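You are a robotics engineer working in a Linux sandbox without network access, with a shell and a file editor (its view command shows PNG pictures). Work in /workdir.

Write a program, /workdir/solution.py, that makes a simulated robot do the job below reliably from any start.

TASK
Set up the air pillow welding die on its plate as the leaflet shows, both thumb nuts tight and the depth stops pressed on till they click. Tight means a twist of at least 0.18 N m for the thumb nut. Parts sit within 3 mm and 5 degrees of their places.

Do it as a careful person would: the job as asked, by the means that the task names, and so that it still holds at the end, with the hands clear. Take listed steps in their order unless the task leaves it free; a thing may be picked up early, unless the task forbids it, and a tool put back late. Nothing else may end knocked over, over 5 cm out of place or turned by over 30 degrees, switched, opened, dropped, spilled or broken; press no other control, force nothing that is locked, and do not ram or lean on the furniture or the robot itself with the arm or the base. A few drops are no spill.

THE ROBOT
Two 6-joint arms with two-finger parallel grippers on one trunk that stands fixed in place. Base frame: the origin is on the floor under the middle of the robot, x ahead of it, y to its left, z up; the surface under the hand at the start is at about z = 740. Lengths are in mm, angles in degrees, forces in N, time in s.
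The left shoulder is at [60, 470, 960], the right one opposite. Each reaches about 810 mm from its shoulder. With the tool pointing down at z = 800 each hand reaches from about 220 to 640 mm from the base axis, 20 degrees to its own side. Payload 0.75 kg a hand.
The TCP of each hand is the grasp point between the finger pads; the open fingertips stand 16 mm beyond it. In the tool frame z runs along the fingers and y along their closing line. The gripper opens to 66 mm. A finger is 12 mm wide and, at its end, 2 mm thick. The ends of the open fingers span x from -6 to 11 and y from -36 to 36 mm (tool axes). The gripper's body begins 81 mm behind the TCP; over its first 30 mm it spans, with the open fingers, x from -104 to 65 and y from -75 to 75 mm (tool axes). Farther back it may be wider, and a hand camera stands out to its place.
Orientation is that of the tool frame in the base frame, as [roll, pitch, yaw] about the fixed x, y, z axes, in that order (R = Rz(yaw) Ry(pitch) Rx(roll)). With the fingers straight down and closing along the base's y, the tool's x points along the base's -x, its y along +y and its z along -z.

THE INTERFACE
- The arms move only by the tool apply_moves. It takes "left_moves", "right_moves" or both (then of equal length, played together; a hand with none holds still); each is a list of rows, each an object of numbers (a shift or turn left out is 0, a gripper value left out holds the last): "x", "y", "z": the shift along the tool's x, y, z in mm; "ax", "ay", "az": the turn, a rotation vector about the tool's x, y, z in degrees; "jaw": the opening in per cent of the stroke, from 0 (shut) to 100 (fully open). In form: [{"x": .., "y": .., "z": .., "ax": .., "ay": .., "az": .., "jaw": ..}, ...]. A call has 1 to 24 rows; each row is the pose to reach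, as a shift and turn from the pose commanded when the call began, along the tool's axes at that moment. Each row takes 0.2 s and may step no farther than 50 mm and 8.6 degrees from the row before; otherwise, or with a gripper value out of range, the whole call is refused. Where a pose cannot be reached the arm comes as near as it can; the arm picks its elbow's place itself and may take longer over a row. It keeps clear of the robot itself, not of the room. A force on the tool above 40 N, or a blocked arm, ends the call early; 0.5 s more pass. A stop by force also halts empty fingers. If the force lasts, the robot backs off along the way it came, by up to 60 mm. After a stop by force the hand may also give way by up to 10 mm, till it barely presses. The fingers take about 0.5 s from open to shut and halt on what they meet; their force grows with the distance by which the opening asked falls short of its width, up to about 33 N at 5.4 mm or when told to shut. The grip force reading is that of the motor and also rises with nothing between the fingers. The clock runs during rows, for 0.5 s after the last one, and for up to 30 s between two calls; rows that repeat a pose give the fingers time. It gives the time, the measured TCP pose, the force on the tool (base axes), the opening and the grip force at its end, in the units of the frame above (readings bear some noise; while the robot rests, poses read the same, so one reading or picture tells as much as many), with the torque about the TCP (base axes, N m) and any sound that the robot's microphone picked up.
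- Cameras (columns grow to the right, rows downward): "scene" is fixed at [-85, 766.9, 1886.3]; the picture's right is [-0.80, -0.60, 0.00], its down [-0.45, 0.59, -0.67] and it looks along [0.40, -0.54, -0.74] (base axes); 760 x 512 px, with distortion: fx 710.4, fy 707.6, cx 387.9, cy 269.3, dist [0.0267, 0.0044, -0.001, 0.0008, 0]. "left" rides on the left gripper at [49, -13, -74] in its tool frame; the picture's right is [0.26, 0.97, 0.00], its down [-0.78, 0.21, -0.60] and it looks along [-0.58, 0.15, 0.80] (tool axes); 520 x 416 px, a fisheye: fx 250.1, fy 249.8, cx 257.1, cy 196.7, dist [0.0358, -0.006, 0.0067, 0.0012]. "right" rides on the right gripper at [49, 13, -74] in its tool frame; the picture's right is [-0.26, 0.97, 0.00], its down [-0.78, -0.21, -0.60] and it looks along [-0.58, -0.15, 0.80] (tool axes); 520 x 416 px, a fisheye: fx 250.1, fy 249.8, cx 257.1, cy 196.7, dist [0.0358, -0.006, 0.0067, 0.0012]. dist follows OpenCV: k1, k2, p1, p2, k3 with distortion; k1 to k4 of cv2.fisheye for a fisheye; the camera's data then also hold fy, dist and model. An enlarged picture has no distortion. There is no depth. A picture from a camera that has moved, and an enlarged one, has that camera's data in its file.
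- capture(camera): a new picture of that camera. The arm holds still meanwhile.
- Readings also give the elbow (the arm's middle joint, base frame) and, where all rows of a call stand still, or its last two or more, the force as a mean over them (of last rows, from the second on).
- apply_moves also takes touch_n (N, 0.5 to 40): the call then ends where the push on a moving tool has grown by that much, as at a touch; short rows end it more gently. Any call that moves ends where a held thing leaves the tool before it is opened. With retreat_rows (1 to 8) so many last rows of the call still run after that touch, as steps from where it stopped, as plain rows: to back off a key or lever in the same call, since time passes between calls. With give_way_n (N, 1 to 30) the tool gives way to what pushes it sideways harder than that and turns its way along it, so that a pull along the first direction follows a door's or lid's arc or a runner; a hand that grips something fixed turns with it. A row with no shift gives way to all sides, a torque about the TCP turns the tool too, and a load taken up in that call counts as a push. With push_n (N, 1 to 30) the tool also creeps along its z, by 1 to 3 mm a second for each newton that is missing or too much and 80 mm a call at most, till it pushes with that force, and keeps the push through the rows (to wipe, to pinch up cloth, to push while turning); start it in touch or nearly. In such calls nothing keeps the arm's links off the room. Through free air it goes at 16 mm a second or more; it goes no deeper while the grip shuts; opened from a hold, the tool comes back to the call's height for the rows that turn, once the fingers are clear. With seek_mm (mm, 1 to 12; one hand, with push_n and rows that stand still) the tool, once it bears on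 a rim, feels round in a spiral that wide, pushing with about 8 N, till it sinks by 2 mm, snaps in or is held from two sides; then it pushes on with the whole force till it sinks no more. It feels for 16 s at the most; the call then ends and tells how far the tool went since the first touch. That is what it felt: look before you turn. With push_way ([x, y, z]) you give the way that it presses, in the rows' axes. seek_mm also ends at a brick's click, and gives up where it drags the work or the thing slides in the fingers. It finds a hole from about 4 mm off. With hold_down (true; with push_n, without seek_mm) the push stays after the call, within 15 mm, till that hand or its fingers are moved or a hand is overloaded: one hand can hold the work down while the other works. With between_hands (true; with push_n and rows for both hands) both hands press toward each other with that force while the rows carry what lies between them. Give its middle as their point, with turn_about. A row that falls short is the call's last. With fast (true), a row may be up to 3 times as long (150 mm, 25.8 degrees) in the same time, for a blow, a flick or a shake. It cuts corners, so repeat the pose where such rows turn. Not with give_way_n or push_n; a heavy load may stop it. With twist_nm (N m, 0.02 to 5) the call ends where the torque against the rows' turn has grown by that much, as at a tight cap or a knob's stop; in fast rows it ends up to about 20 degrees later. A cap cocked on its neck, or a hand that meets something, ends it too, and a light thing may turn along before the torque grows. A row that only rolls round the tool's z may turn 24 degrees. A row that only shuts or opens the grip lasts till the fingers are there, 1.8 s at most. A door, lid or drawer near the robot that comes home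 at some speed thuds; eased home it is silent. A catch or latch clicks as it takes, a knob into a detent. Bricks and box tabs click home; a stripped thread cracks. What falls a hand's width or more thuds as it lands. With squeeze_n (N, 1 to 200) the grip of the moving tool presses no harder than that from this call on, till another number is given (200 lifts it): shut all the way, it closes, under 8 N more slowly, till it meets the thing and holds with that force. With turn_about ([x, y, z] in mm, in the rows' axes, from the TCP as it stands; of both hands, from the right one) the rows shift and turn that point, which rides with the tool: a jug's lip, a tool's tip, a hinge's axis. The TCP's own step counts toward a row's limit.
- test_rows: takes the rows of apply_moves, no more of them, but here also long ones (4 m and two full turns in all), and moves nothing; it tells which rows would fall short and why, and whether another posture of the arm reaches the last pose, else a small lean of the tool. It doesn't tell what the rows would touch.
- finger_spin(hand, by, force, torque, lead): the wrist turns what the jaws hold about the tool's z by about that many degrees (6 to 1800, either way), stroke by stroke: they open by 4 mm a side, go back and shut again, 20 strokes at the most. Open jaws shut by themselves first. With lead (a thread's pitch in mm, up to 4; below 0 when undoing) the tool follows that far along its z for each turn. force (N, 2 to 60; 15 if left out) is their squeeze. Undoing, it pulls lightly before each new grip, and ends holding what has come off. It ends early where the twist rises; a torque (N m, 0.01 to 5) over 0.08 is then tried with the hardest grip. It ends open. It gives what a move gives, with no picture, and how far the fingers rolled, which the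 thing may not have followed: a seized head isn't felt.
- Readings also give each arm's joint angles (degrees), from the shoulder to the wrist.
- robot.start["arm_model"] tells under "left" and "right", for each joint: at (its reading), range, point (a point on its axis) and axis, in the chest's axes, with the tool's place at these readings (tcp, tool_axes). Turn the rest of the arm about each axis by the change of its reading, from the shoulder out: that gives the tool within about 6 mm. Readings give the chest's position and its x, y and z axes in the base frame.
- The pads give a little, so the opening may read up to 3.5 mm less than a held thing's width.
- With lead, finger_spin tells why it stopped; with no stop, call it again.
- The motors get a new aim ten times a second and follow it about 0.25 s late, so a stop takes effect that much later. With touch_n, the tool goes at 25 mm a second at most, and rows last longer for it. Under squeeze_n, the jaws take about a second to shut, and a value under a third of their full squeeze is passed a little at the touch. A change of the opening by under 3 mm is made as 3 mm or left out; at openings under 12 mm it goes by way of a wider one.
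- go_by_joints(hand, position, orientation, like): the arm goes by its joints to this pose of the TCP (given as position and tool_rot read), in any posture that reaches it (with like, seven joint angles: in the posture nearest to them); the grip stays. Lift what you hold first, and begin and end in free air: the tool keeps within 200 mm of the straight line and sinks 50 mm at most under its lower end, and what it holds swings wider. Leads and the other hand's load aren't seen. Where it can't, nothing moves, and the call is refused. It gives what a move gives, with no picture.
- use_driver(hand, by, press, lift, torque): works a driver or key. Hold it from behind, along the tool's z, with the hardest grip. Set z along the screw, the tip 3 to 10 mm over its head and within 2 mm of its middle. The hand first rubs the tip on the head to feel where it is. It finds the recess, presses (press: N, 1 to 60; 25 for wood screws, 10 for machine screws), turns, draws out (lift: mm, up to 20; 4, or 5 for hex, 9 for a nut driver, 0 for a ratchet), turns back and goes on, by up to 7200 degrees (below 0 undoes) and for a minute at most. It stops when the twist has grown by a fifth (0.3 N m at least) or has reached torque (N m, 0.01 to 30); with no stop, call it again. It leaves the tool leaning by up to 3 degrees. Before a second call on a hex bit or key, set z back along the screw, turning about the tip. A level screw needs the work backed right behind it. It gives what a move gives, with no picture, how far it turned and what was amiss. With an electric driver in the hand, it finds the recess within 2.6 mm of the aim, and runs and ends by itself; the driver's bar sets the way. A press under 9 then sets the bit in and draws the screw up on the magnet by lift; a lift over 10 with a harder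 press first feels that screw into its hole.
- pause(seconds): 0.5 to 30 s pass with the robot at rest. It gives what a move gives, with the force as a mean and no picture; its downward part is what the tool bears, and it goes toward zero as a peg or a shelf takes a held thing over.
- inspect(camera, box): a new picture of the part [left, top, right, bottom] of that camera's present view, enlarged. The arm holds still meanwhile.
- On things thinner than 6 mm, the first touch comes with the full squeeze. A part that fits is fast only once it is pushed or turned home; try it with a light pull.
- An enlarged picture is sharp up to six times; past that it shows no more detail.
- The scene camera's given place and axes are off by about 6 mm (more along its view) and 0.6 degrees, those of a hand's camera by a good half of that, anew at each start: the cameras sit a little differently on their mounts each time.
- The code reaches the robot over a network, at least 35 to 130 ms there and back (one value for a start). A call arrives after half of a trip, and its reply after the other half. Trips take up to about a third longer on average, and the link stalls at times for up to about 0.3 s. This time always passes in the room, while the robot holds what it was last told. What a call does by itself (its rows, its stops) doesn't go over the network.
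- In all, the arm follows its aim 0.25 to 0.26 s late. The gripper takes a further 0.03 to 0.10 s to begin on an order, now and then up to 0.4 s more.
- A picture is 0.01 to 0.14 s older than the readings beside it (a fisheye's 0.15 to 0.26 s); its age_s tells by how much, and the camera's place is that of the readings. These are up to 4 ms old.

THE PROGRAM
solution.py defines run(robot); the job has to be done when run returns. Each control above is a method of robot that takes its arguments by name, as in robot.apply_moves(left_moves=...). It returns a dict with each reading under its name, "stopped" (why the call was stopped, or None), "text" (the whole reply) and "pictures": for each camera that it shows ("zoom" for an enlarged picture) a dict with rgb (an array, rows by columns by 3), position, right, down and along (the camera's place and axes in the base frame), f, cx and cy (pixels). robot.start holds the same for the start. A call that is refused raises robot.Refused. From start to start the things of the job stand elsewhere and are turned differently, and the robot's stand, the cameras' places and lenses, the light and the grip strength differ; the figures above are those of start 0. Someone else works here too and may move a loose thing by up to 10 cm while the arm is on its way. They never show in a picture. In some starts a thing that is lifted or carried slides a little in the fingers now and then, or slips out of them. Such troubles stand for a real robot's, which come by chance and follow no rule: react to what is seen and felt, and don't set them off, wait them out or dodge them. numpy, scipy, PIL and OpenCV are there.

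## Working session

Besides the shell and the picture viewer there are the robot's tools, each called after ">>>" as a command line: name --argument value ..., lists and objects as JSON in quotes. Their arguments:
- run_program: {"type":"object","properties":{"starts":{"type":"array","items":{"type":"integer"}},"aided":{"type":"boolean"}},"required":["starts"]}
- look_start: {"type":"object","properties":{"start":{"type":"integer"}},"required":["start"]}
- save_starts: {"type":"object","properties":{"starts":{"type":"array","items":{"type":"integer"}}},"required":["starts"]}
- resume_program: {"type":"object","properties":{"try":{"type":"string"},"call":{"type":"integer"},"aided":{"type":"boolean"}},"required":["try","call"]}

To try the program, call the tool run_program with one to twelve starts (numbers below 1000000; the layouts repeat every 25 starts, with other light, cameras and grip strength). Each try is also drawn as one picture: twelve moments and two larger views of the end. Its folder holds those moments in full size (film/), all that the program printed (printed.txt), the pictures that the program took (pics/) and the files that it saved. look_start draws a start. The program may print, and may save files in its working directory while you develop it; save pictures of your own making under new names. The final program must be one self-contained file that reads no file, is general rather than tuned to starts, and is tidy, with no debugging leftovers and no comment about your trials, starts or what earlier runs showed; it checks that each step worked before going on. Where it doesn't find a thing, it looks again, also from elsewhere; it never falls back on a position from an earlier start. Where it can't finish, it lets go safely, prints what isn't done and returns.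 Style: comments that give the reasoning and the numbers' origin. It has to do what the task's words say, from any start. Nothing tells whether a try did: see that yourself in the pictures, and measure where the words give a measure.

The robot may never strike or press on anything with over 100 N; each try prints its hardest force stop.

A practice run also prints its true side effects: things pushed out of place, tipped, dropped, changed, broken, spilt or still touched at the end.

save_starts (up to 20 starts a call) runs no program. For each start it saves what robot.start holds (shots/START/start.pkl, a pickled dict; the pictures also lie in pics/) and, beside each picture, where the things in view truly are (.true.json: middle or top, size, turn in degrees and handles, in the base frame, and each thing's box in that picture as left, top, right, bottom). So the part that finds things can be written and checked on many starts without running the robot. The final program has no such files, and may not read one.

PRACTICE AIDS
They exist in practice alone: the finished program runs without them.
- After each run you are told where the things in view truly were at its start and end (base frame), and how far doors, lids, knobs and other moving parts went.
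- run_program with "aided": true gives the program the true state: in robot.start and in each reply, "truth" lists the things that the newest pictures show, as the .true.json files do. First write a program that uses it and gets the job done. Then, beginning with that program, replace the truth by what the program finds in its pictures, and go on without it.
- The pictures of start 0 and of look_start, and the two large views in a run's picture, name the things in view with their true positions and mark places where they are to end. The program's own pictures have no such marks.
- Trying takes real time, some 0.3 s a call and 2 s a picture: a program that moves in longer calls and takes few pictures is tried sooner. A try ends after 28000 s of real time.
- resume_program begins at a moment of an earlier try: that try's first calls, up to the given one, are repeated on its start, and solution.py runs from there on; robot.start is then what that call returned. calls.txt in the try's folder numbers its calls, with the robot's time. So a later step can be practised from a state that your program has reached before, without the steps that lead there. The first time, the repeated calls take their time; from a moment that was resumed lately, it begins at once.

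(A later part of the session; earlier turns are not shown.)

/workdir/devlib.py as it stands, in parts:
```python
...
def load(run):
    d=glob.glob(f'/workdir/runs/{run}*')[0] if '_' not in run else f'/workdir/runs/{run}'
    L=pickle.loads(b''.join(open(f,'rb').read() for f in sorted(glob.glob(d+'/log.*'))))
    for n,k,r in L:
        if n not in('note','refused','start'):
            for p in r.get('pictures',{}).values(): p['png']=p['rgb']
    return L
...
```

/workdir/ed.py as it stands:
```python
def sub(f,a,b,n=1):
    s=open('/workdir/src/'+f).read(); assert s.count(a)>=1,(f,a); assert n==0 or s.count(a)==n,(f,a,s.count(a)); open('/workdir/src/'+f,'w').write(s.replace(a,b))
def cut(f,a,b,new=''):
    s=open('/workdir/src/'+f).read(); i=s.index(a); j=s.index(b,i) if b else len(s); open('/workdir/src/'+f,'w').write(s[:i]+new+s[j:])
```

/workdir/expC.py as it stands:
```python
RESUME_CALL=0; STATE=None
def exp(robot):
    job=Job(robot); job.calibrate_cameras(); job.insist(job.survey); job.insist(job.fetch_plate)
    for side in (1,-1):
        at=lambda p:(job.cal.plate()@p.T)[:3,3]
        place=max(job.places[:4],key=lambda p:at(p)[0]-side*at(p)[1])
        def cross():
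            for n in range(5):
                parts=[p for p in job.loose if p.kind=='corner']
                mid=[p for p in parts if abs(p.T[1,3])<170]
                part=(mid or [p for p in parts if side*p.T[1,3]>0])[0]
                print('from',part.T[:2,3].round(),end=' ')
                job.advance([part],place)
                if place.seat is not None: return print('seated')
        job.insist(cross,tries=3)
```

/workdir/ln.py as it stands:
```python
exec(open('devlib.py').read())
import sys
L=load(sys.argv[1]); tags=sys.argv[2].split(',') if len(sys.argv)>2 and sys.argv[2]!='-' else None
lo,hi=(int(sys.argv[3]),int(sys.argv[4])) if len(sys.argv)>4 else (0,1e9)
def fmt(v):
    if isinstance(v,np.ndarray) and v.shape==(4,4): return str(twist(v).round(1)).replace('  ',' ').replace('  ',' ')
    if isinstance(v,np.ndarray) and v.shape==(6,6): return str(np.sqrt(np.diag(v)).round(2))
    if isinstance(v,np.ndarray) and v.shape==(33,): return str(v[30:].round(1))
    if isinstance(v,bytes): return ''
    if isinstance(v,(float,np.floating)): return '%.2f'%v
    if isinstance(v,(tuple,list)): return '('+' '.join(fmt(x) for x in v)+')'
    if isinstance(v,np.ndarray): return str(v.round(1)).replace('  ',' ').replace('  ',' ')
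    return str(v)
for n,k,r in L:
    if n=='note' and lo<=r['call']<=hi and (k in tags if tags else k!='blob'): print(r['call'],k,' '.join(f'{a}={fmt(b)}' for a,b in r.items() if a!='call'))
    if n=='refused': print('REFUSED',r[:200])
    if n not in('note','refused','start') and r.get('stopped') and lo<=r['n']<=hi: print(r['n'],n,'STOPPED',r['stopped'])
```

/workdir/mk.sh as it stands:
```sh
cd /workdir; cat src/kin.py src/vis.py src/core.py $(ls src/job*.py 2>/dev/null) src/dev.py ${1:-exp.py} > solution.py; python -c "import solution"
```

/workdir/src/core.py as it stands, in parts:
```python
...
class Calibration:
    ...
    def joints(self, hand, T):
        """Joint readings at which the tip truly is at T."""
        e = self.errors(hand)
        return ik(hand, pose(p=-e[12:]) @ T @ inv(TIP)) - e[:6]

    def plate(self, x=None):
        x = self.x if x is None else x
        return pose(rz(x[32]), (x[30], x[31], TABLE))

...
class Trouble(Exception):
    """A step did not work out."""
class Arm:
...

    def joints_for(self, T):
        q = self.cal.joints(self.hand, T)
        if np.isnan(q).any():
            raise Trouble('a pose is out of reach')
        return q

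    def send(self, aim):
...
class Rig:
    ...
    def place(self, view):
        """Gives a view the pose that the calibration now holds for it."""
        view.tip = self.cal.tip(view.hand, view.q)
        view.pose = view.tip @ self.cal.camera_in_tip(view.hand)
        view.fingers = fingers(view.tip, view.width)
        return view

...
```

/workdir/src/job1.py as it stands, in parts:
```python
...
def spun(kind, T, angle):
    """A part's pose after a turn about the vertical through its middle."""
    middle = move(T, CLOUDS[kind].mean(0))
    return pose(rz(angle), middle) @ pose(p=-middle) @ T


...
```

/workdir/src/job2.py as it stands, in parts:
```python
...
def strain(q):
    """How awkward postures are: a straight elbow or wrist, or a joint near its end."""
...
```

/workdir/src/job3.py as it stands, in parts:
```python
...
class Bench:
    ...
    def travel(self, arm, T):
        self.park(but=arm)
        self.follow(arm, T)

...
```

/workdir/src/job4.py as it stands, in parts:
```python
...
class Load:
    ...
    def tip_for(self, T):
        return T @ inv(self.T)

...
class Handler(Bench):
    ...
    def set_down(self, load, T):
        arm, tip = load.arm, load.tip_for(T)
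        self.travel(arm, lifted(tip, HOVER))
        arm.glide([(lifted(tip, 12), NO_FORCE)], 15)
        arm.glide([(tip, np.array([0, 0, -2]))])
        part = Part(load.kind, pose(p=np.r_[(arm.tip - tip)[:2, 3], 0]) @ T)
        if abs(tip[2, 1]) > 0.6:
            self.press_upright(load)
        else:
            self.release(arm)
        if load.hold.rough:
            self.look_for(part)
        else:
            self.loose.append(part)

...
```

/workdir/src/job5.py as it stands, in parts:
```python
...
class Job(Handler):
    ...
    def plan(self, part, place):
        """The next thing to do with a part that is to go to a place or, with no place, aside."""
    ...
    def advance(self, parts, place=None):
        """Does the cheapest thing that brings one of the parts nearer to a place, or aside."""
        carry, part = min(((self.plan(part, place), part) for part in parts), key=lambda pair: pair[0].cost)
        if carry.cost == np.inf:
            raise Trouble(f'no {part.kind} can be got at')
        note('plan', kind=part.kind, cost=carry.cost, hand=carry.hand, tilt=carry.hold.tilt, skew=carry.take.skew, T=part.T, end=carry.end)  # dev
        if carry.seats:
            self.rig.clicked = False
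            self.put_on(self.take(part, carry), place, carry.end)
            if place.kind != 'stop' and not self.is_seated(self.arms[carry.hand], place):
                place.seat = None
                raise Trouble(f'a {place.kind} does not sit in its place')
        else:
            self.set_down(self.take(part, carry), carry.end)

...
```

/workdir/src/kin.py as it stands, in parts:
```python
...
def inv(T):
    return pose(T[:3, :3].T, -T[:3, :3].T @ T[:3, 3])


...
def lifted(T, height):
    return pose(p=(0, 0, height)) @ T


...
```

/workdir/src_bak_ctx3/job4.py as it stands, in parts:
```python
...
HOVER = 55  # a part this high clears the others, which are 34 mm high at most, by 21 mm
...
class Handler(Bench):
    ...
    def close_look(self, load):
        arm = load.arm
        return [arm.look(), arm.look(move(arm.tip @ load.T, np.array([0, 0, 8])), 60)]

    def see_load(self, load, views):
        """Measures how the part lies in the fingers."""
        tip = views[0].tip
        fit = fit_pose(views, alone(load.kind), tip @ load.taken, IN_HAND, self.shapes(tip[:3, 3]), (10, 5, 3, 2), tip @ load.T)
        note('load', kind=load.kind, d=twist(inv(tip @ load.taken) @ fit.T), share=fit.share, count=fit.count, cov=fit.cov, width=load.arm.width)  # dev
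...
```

```bash
cd /workdir && for s in 1 3; do python ln.py 044_start$s plan,grasp,shut,load,trouble | cut -c1-230 | sed 's/cov=.*width/width/' | grep -v "^ "; done
```

```text
268 plan kind=corner cost=34.55 hand=left tilt=29 skew=0 T=[535.5 361.8 740. 0. -0. 14.2] end=[520. -20. 740. 0. 0. -45.]
272 trouble text=a corner is not where it was
342 plan kind=corner cost=31.96 hand=left tilt=-34 skew=0 T=[380.3 372.2 740. -0. 0. -58.4] end=[520. -40. 740. 0. 0. 135.]
351 grasp miss=(0.16 -0.37) T=[379.6 372.6 740.2 -0.1 0.1 -58. ] tip=[381.3 372.2 758.8 -88.4 110.9 35.4]
352 shut width=7.40 held=[ 12.9 2. 13.5 141.7 -58.6 -56.8] tip=[382.1 372.2 758.4 -88.5 110.6 35.3]
354 load kind=corner d=[ 1.5 -0.9 0.3 -0.4 0.4 10. ] share=0.83 count=307 width=7.40
355 trouble text=a pose is out of reach
425 plan kind=corner cost=33.65 hand=left tilt=29 skew=0 T=[588.7 409.8 740.1 -0.1 0.1 15.6] end=[520. -20. 740. 0. 0. -45.]
436 grasp miss=(0.08 0.23) T=[589.1 409.1 740.1 0. 0. 16.1] tip=[590.1 410.8 759.4 35.4 138.2 -12.2]
437 shut width=7.20 held=[ 11.9 -2. 15.1 -54.8 -132.7 18.9] tip=[590.4 410.5 759.7 35.4 138.2 -12.2]
439 load kind=corner d=[ 0.4 0.6 0. -0.6 0.7 -9.9] share=0.77 count=293 width=7.20
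448 plan kind=corner cost=7.95 hand=right tilt=-17 skew=0 T=[519.9 -20.5 740. 0. 0. -45. ] end=[ 427.4 -119.9 750.  0.  0. -89.5]
464 grasp miss=(1.02 -0.66) T=[519. -21.2 740. -0.1 0.1 -45.6] tip=[ 521.6 -22. 758.4 -113.1 114.9 23.9]
465 shut width=7.10 held=[ 6.7 2. 17.1 154.7 -64.5 -32.7] tip=[ 520.5 -22.2 758.5 -113.5 115.1 24.2]
467 load kind=corner d=[ 0.5 0.1 0.4 -0.2 0.3 8.3] share=0.81 count=282 width=7.10
475 load kind=corner d=[-0.1 -0.2 0.1 0.2 0.6 -0. ] share=0.84 count=292 width=7.10
484 plan kind=corner cost=34.21 hand=right tilt=34 skew=0 T=[ 545.5 -424.9 740. -0.  0. 67.9] end=[520. 40. 740. 0. 0. 135.]
497 grasp miss=(0.36 0.06) T=[ 546.6 -423.7 740.3 0.  0. 66.8] tip=[ 546.2 -421.8 759.4 -26.2 133.8 10.3]
498 shut width=7.30 held=[ 13.5 -1.9 13.4 -52.4 -127.4 21.5] tip=[ 545.6 -421.5 759.5 -26.7 133.8 10.3]
500 load kind=corner d=[ 0.8 0.3 0.5 -0.7 0.4 -10.2] share=0.83 count=251 width=7.30
501 trouble text=a pose is out of reach
571 plan kind=corner cost=33.21 hand=right tilt=-29 skew=0 T=[ 448.6 -381.3 740.1 0. -0. -86.8] end=[520. 20. 740. 0. 0. -45.]
580 grasp miss=(0.43 -0.64) T=[ 449.2 -380.1 740.3 -0.  0. -87. ] tip=[ 451. -381.3 758.6 -58.6 131.3 19.9]
581 shut width=7.40 held=[ 11.6 2.1 14.2 145.6 -60.2 -50.1] tip=[ 450.8 -381.1 758.5 -59. 131.1 20. ]
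583 load kind=corner d=[0.6 0.2 0.8 0. 0.3 9.6] share=0.79 count=319 width=7.40
592 plan kind=corner cost=7.44 hand=left tilt=17 skew=0 T=[519.5 20.4 740. 0. 0. -45. ] end=[424.7 122.8 750. 0. 0. 0.6]
606 grasp miss=(0.55 -0.80) T=[520.1 21.3 740. -0. 0.1 -45.3] tip=[521.8 21.7 758.2 114.5 114.1 -24.2]
607 shut width=7.10 held=[ 6.9 -2. 16.8 -60.2 -145.6 12.8] tip=[521.3 21.2 758.4 114.7 113.5 -24.6]
609 load kind=corner d=[ 0.2 0.9 -0.1 -0.5 0.4 -8.6] share=0.81 count=289 width=7.10
617 load kind=corner d=[-0.3 0.1 -0. -0.2 0.3 0.2] share=0.86 count=306 width=7.10
270 plan kind=corner cost=32.03 hand=left tilt=-34 skew=0 T=[360.9 251.3 740.2 -0. 0. -61.2] end=[520. -40. 740. 0. 0. 135.]
280 grasp miss=(0.18 -0.62) T=[359.6 251.9 740.2 -0. 0.1 -61.1] tip=[361.4 251.2 758.6 -85. 112.7 34.1]
281 shut width=7.10 held=[ 12.6 2. 13.3 141.6 -58.5 -57. ] tip=[362.2 251.1 758.5 -85. 112.6 34.2]
283 load kind=corner d=[ 0.9 0. 0.2 -0.1 0. 12.2] share=0.85 count=311 width=7.10
284 trouble text=a pose is out of reach
354 plan kind=corner cost=33.01 hand=left tilt=29 skew=0 T=[518.8 346.7 740. 0. -0. -22.2] end=[520. -20. 740. 0. 0. -45.]
365 grasp miss=(0.25 -1.03) T=[518.8 347.4 740. -0. 0.1 -20.8] tip=[520.3 348.3 758. 78.8 122.5 -27.3]
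366 shut width=7.40 held=[ 11. -2. 14.2 -54.7 -132.8 18.9] tip=[520. 348.2 758.2 78.9 122.6 -27.3]
368 load kind=corner d=[-0.2 0.9 -0.4 -0. 0.5 -9.4] share=0.73 count=274 width=7.40
377 plan kind=corner cost=7.16 hand=right tilt=-17 skew=0 T=[518.3 -21.2 740. 0. 0. -45. ] end=[ 427.3 -120.3 750.  0.  0. -89.6]
391 grasp miss=(0.63 0.72) T=[518.3 -22. 740. -0. 0.1 -45.9] tip=[ 519.7 -21.9 759.7 -113. 115.1 24.3]
392 shut width=7.10 held=[ 8.1 1.9 18. 155. -64.4 -33.1] tip=[ 520.6 -22. 760.3 -113. 115. 23.9]
394 load kind=corner d=[ 0.2 0.7 0.6 -0.1 0.6 8.1] share=0.78 count=269 width=7.10
402 load kind=corner d=[-0.1 -0.1 0.1 0.2 0.5 -0.2] share=0.86 count=298 width=7.10
415 plan kind=corner cost=32.90 hand=right tilt=-29 skew=0 T=[ 517.7 -407.1 740. -0.  0. 96.8] end=[520. 20. 740. 0. 0. -45.]
428 grasp miss=(0.28 -0.21) T=[ 517.9 -406.7 740.2 -0.  0. 96. ] tip=[ 516.1 -405.6 759. 141.3 67.2 -48.4]
429 shut width=7.40 held=[ 11.8 1.9 14.7 146. -60.6 -50.2] tip=[ 515.3 -405.7 759.5 141.3 67. -48.8]
431 load kind=corner d=[ 1.3 -0.1 0.2 -0.3 0.4 9. ] share=0.80 count=304 width=7.40
443 plan kind=corner cost=8.39 hand=left tilt=17 skew=0 T=[520.4 20.1 740. 0. 0. -45. ] end=[425.4 122.2 750. 0. 0. 0.5]
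447 trouble text=a corner is not where it was
515 plan kind=corner cost=22.75 hand=left tilt=24 skew=30 T=[586.3 34.9 740.1 0. 0. -46.7] end=[280. 240. 740. 0. 0. 135.]
527 grasp miss=(1.22 0.01) T=[586. 35. 740. 0. 0. -16.1] tip=[589. 35.6 759. 137. -80.8 39.9]
528 shut width=7.10 held=[ -10.9 2.1 15.6 -150. 62. -43.7] tip=[588.7 35.7 759.6 137. -80.9 39.8]
530 load kind=corner d=[ 0.1 -0.6 0.3 0. -0.4 -5.2] share=0.22 count=76 width=7.10
530 trouble text=a corner lies askew in the fingers
603 plan kind=corner cost=20.96 hand=left tilt=24 skew=15 T=[588.6 32.7 740. -0. 0. -30.3] end=[280. 240. 740. 0. 0. 135.]
617 grasp miss=(0.24 -0.39) T=[587.8 31.9 740. -0. 0. -15.3] tip=[589.3 32.9 758.6 137.6 -80. 39.4]
618 shut width=7.40 held=[ -9.8 2. 15.8 -149.9 62.1 -43. ] tip=[588.8 33.3 758.3 137.8 -80.2 39.1]
620 load kind=corner d=[ 0.3 0.5 -0.2 0.7 0.2 -10.4] share=0.66 count=226 width=7.40
631 plan kind=corner cost=64.00 hand=right tilt=0 skew=0 T=[ 394.8 -347.2 740. -0.  0. -111.8] end=[ 400. -380. 740. 0. -0. 135.]
643 grasp miss=(1.01 0.25) T=[ 394.9 -346.4 740.  0.  0. -110.7] tip=[ 395.7 -345.8 743.3 -177.1 31.2 -0.3]
644 shut width=33.20 held=[ -0.5 0. 3.2 126.3 127.9 -0. ] tip=[ 396.2 -345.7 743.3 -177.3 30.9 -0.4]
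671 plan kind=corner cost=32.59 hand=right tilt=34 skew=0 T=[ 399.6 -380.4 740.1 -0.1 -0. 134.8] end=[520. 40. 740. 0. 0. 135.]
682 grasp miss=(1.15 -0.69) T=[ 398.8 -380.4 740. -0.  0.1 135. ] tip=[ 395.7 -380.5 758.4 -101.7 101.7 41.4]
683 shut width=7.10 held=[ 12.7 -2.1 13.2 -52.7 -127.3 20.8] tip=[ 397.7 -380.2 758.4 -101.5 101.3 40.8]
685 load kind=corner d=[ 0.4 0.5 -0. 0.2 0.1 -11.8] share=0.93 count=258 width=7.10
686 trouble text=a pose is out of reach
```

```bash
cd /workdir && cat > /tmp/e2.py <<'E'
exec(open('ed.py').read())
sub('job5.py',"""        carry, part = min(((self.plan(part, place), part) for part in parts), key=lambda pair: pair[0].cost)
""","""        # A part on the place's own side goes first, or the last one would have to be handed over.
        across = lambda part: place is not None and (inv(self.cal.plate()) @ part.T)[1, 3] * place.T[1, 3] < 0
        plans = [(self.plan(part, place), part) for part in parts]
        carry, part = min(plans, key=lambda plan: plan[0].cost + 1000 * across(plan[1]))
""")
sub('job4.py',"""        arm, tip = load.arm, load.tip_for(T)
        self.travel(arm, lifted(tip, HOVER))
""","""        arm = load.arm
        # The jaws may have turned the part so that it cannot be put down as planned; then it is put down turned.
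        turned = (spun(load.kind, T, angle) for angle in (0, 5, -5, 10, -10, 15, -15))
        T = next((T for T in turned if all(arm.can_reach(lifted(load.tip_for(T), z)) for z in (0, HOVER))), T)
        tip = load.tip_for(T)
        self.travel(arm, lifted(tip, HOVER))
""")
sub('core.py',"""    def joints_for(self, T):
        q = self.cal.joints(self.hand, T)
        if np.isnan(q).any():
            raise Trouble('a pose is out of reach')
        return q
""","""    def can_reach(self, T):
        return strain(self.cal.joints(self.hand, T)) < np.inf

    def joints_for(self, T):
        q = self.cal.joints(self.hand, T)
        if np.isnan(q).any():
            if self.load:
                self.load.hold.extra += 2
            raise Trouble('a pose is out of reach')
        return q
""")
E
python /tmp/e2.py && sed -i 's/tries=3/tries=5/' expC.py && sh mk.sh expC.py
```

```text
(no output)
```

>>> run_program --starts '[1,3,9]'

```text
start 1: the program ran to its end; ended at 526 s after 452 calls; force stops 0; side effects: none; picture: runs/045_start1/film.png
truly, at the start (base frame, mm): die plate middle [555.0, 0.0, 759.0], turned -90.0 degrees; corner rule middle [383.0, 369.0, 757.0], turned -58.0 degrees; corner rule middle [537.0, 356.0, 757.0], turned 14.0 degrees; corner rule middle [446.0, -384.0, 757.0], turned -87.0 degrees; corner rule middle [543.0, -428.0, 757.0], turned 66.0 degrees; long rule middle [571.0, 236.0, 757.0], turned -3.0 degrees; short rule middle [424.0, -213.0, 757.0], turned 1.0 degrees; clamp bar middle [450.0, -274.0, 745.0], turned -69.0 degrees; long rule middle [503.0, 298.0, 757.0], turned -1.0 degrees; short rule middle [612.0, -227.0, 757.0], turned 6.0 degrees; clamp bar middle [525.0, -335.0, 745.0],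 turned -90.0 degrees; valve ring middle [557.0, 446.0, 753.0], turned -114.0 degrees; quilting button middle [474.0, 426.0, 753.0], turned -88.0 degrees; quilting button middle [695.0, 145.0, 753.0], turned -86.0 degrees; quilting button middle [618.0, -289.0, 753.0], turned -123.0 degrees; thumb nut middle [682.0, 340.0, 747.0], turned -123.0 degrees
truly, at the end (base frame, mm): die plate middle [359.0, -1.0, 759.0], turned -90.0 degrees; corner rule middle [383.0, 369.0, 757.0], turned -58.0 degrees; corner rule middle [425.0, -122.0, 767.0], turned -90.0 degrees; corner rule middle [425.0, 120.0, 767.0], turned 0.0 degrees; corner rule middle [381.0, 216.0, 757.0], turned 0.0 degrees; long rule middle [571.0, 236.0, 757.0], turned -3.0 degrees; short rule middle [424.0, -213.0, 757.0], turned 1.0 degrees; clamp bar middle [450.0, -274.0, 745.0], turned -69.0 degrees; long rule middle [503.0, 298.0, 757.0], turned -1.0 degrees; short rule middle [612.0, -227.0, 757.0], turned 6.0 degrees; clamp bar middle [525.0, -335.0, 745.0], turned -90.0 degrees; valve ring middle [557.0, 446.0, 753.0], turned -114.0 degrees; quilting button middle [474.0, 426.0, 753.0], turned -88.0 degrees; quilting button middle [695.0, 145.0, 753.0], turned -86.0 degrees; quilting button middle [618.0, -289.0, 753.0], turned -123.0 degrees; thumb nut middle [682.0, 340.0, 747.0], turned -123.0 degrees
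from [535. 362.] from [ 522. -101.] seated
from [ 547. -425.] from [519.  40.] from [ 449. -381.] from [520.  19.] seated

start 3: the program ran to its end; ended at 518 s after 474 calls; force stops 0; side effects: none; picture: runs/045_start3/film.png
truly, at the start (base frame, mm): die plate middle [555.0, 0.0, 759.0], turned -90.0 degrees; corner rule middle [364.0, 253.0, 757.0], turned -61.0 degrees; corner rule middle [523.0, 348.0, 757.0], turned -21.0 degrees; corner rule middle [399.0, -345.0, 757.0], turned -111.0 degrees; corner rule middle [522.0, -405.0, 757.0], turned 96.0 degrees; long rule middle [518.0, 225.0, 757.0], turned 8.0 degrees; short rule middle [454.0, -236.0, 757.0], turned -5.0 degrees; clamp bar middle [430.0, -280.0, 745.0], turned -89.0 degrees; long rule middle [559.0, 295.0, 757.0], turned -2.0 degrees; short rule middle [604.0, -219.0, 757.0], turned -3.0 degrees; clamp bar middle [533.0, -328.0, 745.0], turned -99.0 degrees; valve ring middle [622.0, 420.0, 753.0], turned -80.0 degrees; quilting button middle [598.0, 371.0, 753.0], turned -60.0 degrees; quilting button middle [745.0, 258.0, 753.0], turned -77.0 degrees; quilting button middle [656.0, -336.0, 753.0], turned -90.0 degrees; thumb nut middle [742.0, 310.0, 747.0], turned -64.0 degrees
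truly, at the end (base frame, mm): die plate middle [363.0, 1.0, 759.0], turned -89.0 degrees; corner rule middle [364.0, 253.0, 757.0], turned -61.0 degrees; corner rule middle [430.0, -120.0, 767.0], turned -89.0 degrees; corner rule middle [524.0, 381.0, 757.0], turned 45.0 degrees; corner rule middle [284.0, 240.0, 757.0], turned 0.0 degrees; long rule middle [518.0, 225.0, 757.0], turned 8.0 degrees; short rule middle [454.0, -236.0, 757.0], turned -5.0 degrees; clamp bar middle [430.0, -280.0, 745.0], turned -89.0 degrees; long rule middle [559.0, 295.0, 757.0], turned -2.0 degrees; short rule middle [604.0, -219.0, 757.0], turned -3.0 degrees; clamp bar middle [533.0, -328.0, 745.0], turned -99.0 degrees; valve ring middle [622.0, 420.0, 753.0], turned -80.0 degrees; quilting button middle [598.0, 371.0, 753.0], turned -60.0 degrees; quilting button middle [745.0, 258.0, 753.0], turned -77.0 degrees; quilting button middle [656.0, -336.0, 753.0], turned -90.0 degrees; thumb nut middle [742.0, 310.0, 747.0], turned -64.0 degrees
from [520. 347.] from [518. -20.] seated
from [ 518. -407.] from [520.  41.] from [ 395. -346.] from [ 400. -381.] from [519.  40.]

start 9: the program ran to its end; ended at 542 s after 507 calls; force stops 0; side effects: none; picture: runs/045_start9/film.png
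truly, at the start (base frame, mm): die plate middle [555.0, 0.0, 759.0], turned -90.0 degrees; corner rule middle [419.0, 366.0, 757.0], turned -110.0 degrees; corner rule middle [564.0, 333.0, 757.0], turned 1.0 degrees; corner rule middle [388.0, -270.0, 757.0], turned -112.0 degrees; corner rule middle [530.0, -443.0, 757.0], turned 112.0 degrees; long rule middle [473.0, 223.0, 757.0], turned -13.0 degrees; short rule middle [443.0, -210.0, 757.0], turned -6.0 degrees; clamp bar middle [506.0, -296.0, 745.0], turned -89.0 degrees; long rule middle [552.0, 280.0, 757.0], turned 0.0 degrees; short rule middle [666.0, -244.0, 757.0], turned 7.0 degrees; clamp bar middle [499.0, -370.0, 745.0], turned -107.0 degrees; valve ring middle [554.0, 438.0, 753.0], turned -88.0 degrees; quilting button middle [469.0, 324.0, 753.0], turned -84.0 degrees; quilting button middle [698.0, 217.0, 753.0], turned -123.0 degrees; quilting button middle [546.0, -222.0, 753.0], turned -90.0 degrees; thumb nut middle [629.0, 331.0, 747.0], turned -120.0 degrees
truly, at the end (base frame, mm): die plate middle [365.0, 4.0, 759.0], turned -89.0 degrees; corner rule middle [434.0, -115.0, 767.0], turned -89.0 degrees; corner rule middle [558.0, 349.0, 757.0], turned -68.0 degrees; corner rule middle [388.0, -270.0, 757.0], turned -112.0 degrees; corner rule middle [429.0, 127.0, 767.0], turned 1.0 degrees; long rule middle [473.0, 223.0, 757.0], turned -13.0 degrees; short rule middle [443.0, -210.0, 757.0], turned -6.0 degrees; clamp bar middle [506.0, -296.0, 745.0], turned -89.0 degrees; long rule middle [552.0, 280.0, 757.0], turned 0.0 degrees; short rule middle [666.0, -244.0, 757.0], turned 7.0 degrees; clamp bar middle [499.0, -370.0, 745.0], turned -107.0 degrees; quilting button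 middle [538.0, 393.0, 753.0], turned -86.0 degrees; quilting button middle [698.0, 217.0, 753.0], turned -123.0 degrees; quilting button middle [546.0, -222.0, 753.0], turned -90.0 degrees; thumb nut middle [629.0, 331.0, 747.0], turned -120.0 degrees; depth stop middle [665.0, 384.0, 752.0], turned -51.0 degrees
from [564. 328.] Trouble: a corner has slipped out of the fingers.
from [420. 360.] from [520. -19.] seated
from [ 521. -450.] from [520. 101.] seated
```

```bash
cd /workdir && cat > fin.py <<'E'
import re,sys,glob
src=''.join(open(f).read() for f in ['src/kin.py','src/vis.py','src/core.py']+sorted(glob.glob('src/job*.py')))
out=''.join(l for l in src.splitlines(True) if not l.rstrip().endswith('# dev'))
open(sys.argv[1] if len(sys.argv)>1 else 'final.py','w').write(out)
import ast,collections
t=ast.parse(out); words=collections.Counter(re.findall(r'[A-Za-z_]\w*',out))
names=set()
for n in ast.walk(t):
    if isinstance(n,(ast.FunctionDef,ast.ClassDef)): names.add(n.name)
    if isinstance(n,ast.Name) and isinstance(n.ctx,ast.Store): names.add(n.id)
    if isinstance(n,ast.Attribute) and isinstance(n.ctx,ast.Store): names.add(n.attr)
    if isinstance(n,ast.alias): names.add(n.asname or n.name)
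    if isinstance(n,ast.arg): names.add(n.arg)
print('used once:',[n for n in names if words[n]<2])
loads=collections.Counter(n.attr for n in ast.walk(t) if isinstance(n,ast.Attribute) and isinstance(n.ctx,ast.Load))
print('attrs never read:',{n.attr for n in ast.walk(t) if isinstance(n,ast.Attribute) and isinstance(n.ctx,ast.Store) and not loads[n.attr]})
for f in ast.walk(t):
    if isinstance(f,ast.FunctionDef):
        st={n.id for n in ast.walk(f) if isinstance(n,ast.Name) and isinstance(n.ctx,ast.Store)}|{a.arg for a in f.args.args}
        ld={n.id for n in ast.walk(f) if isinstance(n,ast.Name) and isinstance(n.ctx,ast.Load)}
        if st-ld-{'_','self'}: print('unused local',f.name,st-ld-{'_','self'})
L=out.splitlines(); print(len(L),'lines; long:',sum(len(l)>120 for l in L))
E
python fin.py; awk 'length>120 && !/# dev$/ {print FILENAME":"FNR": "length}' src/kin.py src/vis.py src/core.py src/job*.py | tr '\n' ' '; python -m pyflakes --version; python -m black --version
```

```text
used once: []
attrs never read: {'size'}
1898 lines; long: 35
src/vis.py:65: 134 src/core.py:156: 125 src/core.py:168: 134 src/core.py:217: 123 src/job1.py:26: 122 src/job2.py:13: 125 src/job2.py:50: 125 src/job2.py:66: 124 src/job2.py:89: 127 src/job2.py:116: 124 src/job2.py:143: 125 src/job2.py:144: 148 src/job2.py:157: 126 src/job2.py:171: 129 src/job2.py:172: 121 src/job2.py:177: 125 src/job2.py:199: 139 src/job2.py:230: 122 src/job2.py:255: 128 src/job3.py:178: 131 src/job3.py:200: 128 src/job3.py:216: 126 src/job3.py:225: 132 src/job3.py:228: 148 src/job3.py:239: 129 src/job4.py:74: 131 src/job4.py:181: 125 src/job4.py:187: 122 src/job4.py:200: 126 src/job4.py:232: 123 src/job4.py:261: 127 src/job5.py:35: 123 src/job5.py:59: 123 src/job5.py:156: 124 src/job5.py:203: 122 # NOTES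 (dev only)
python3.13: No module named pyflakes
python3.13: No module named black
```

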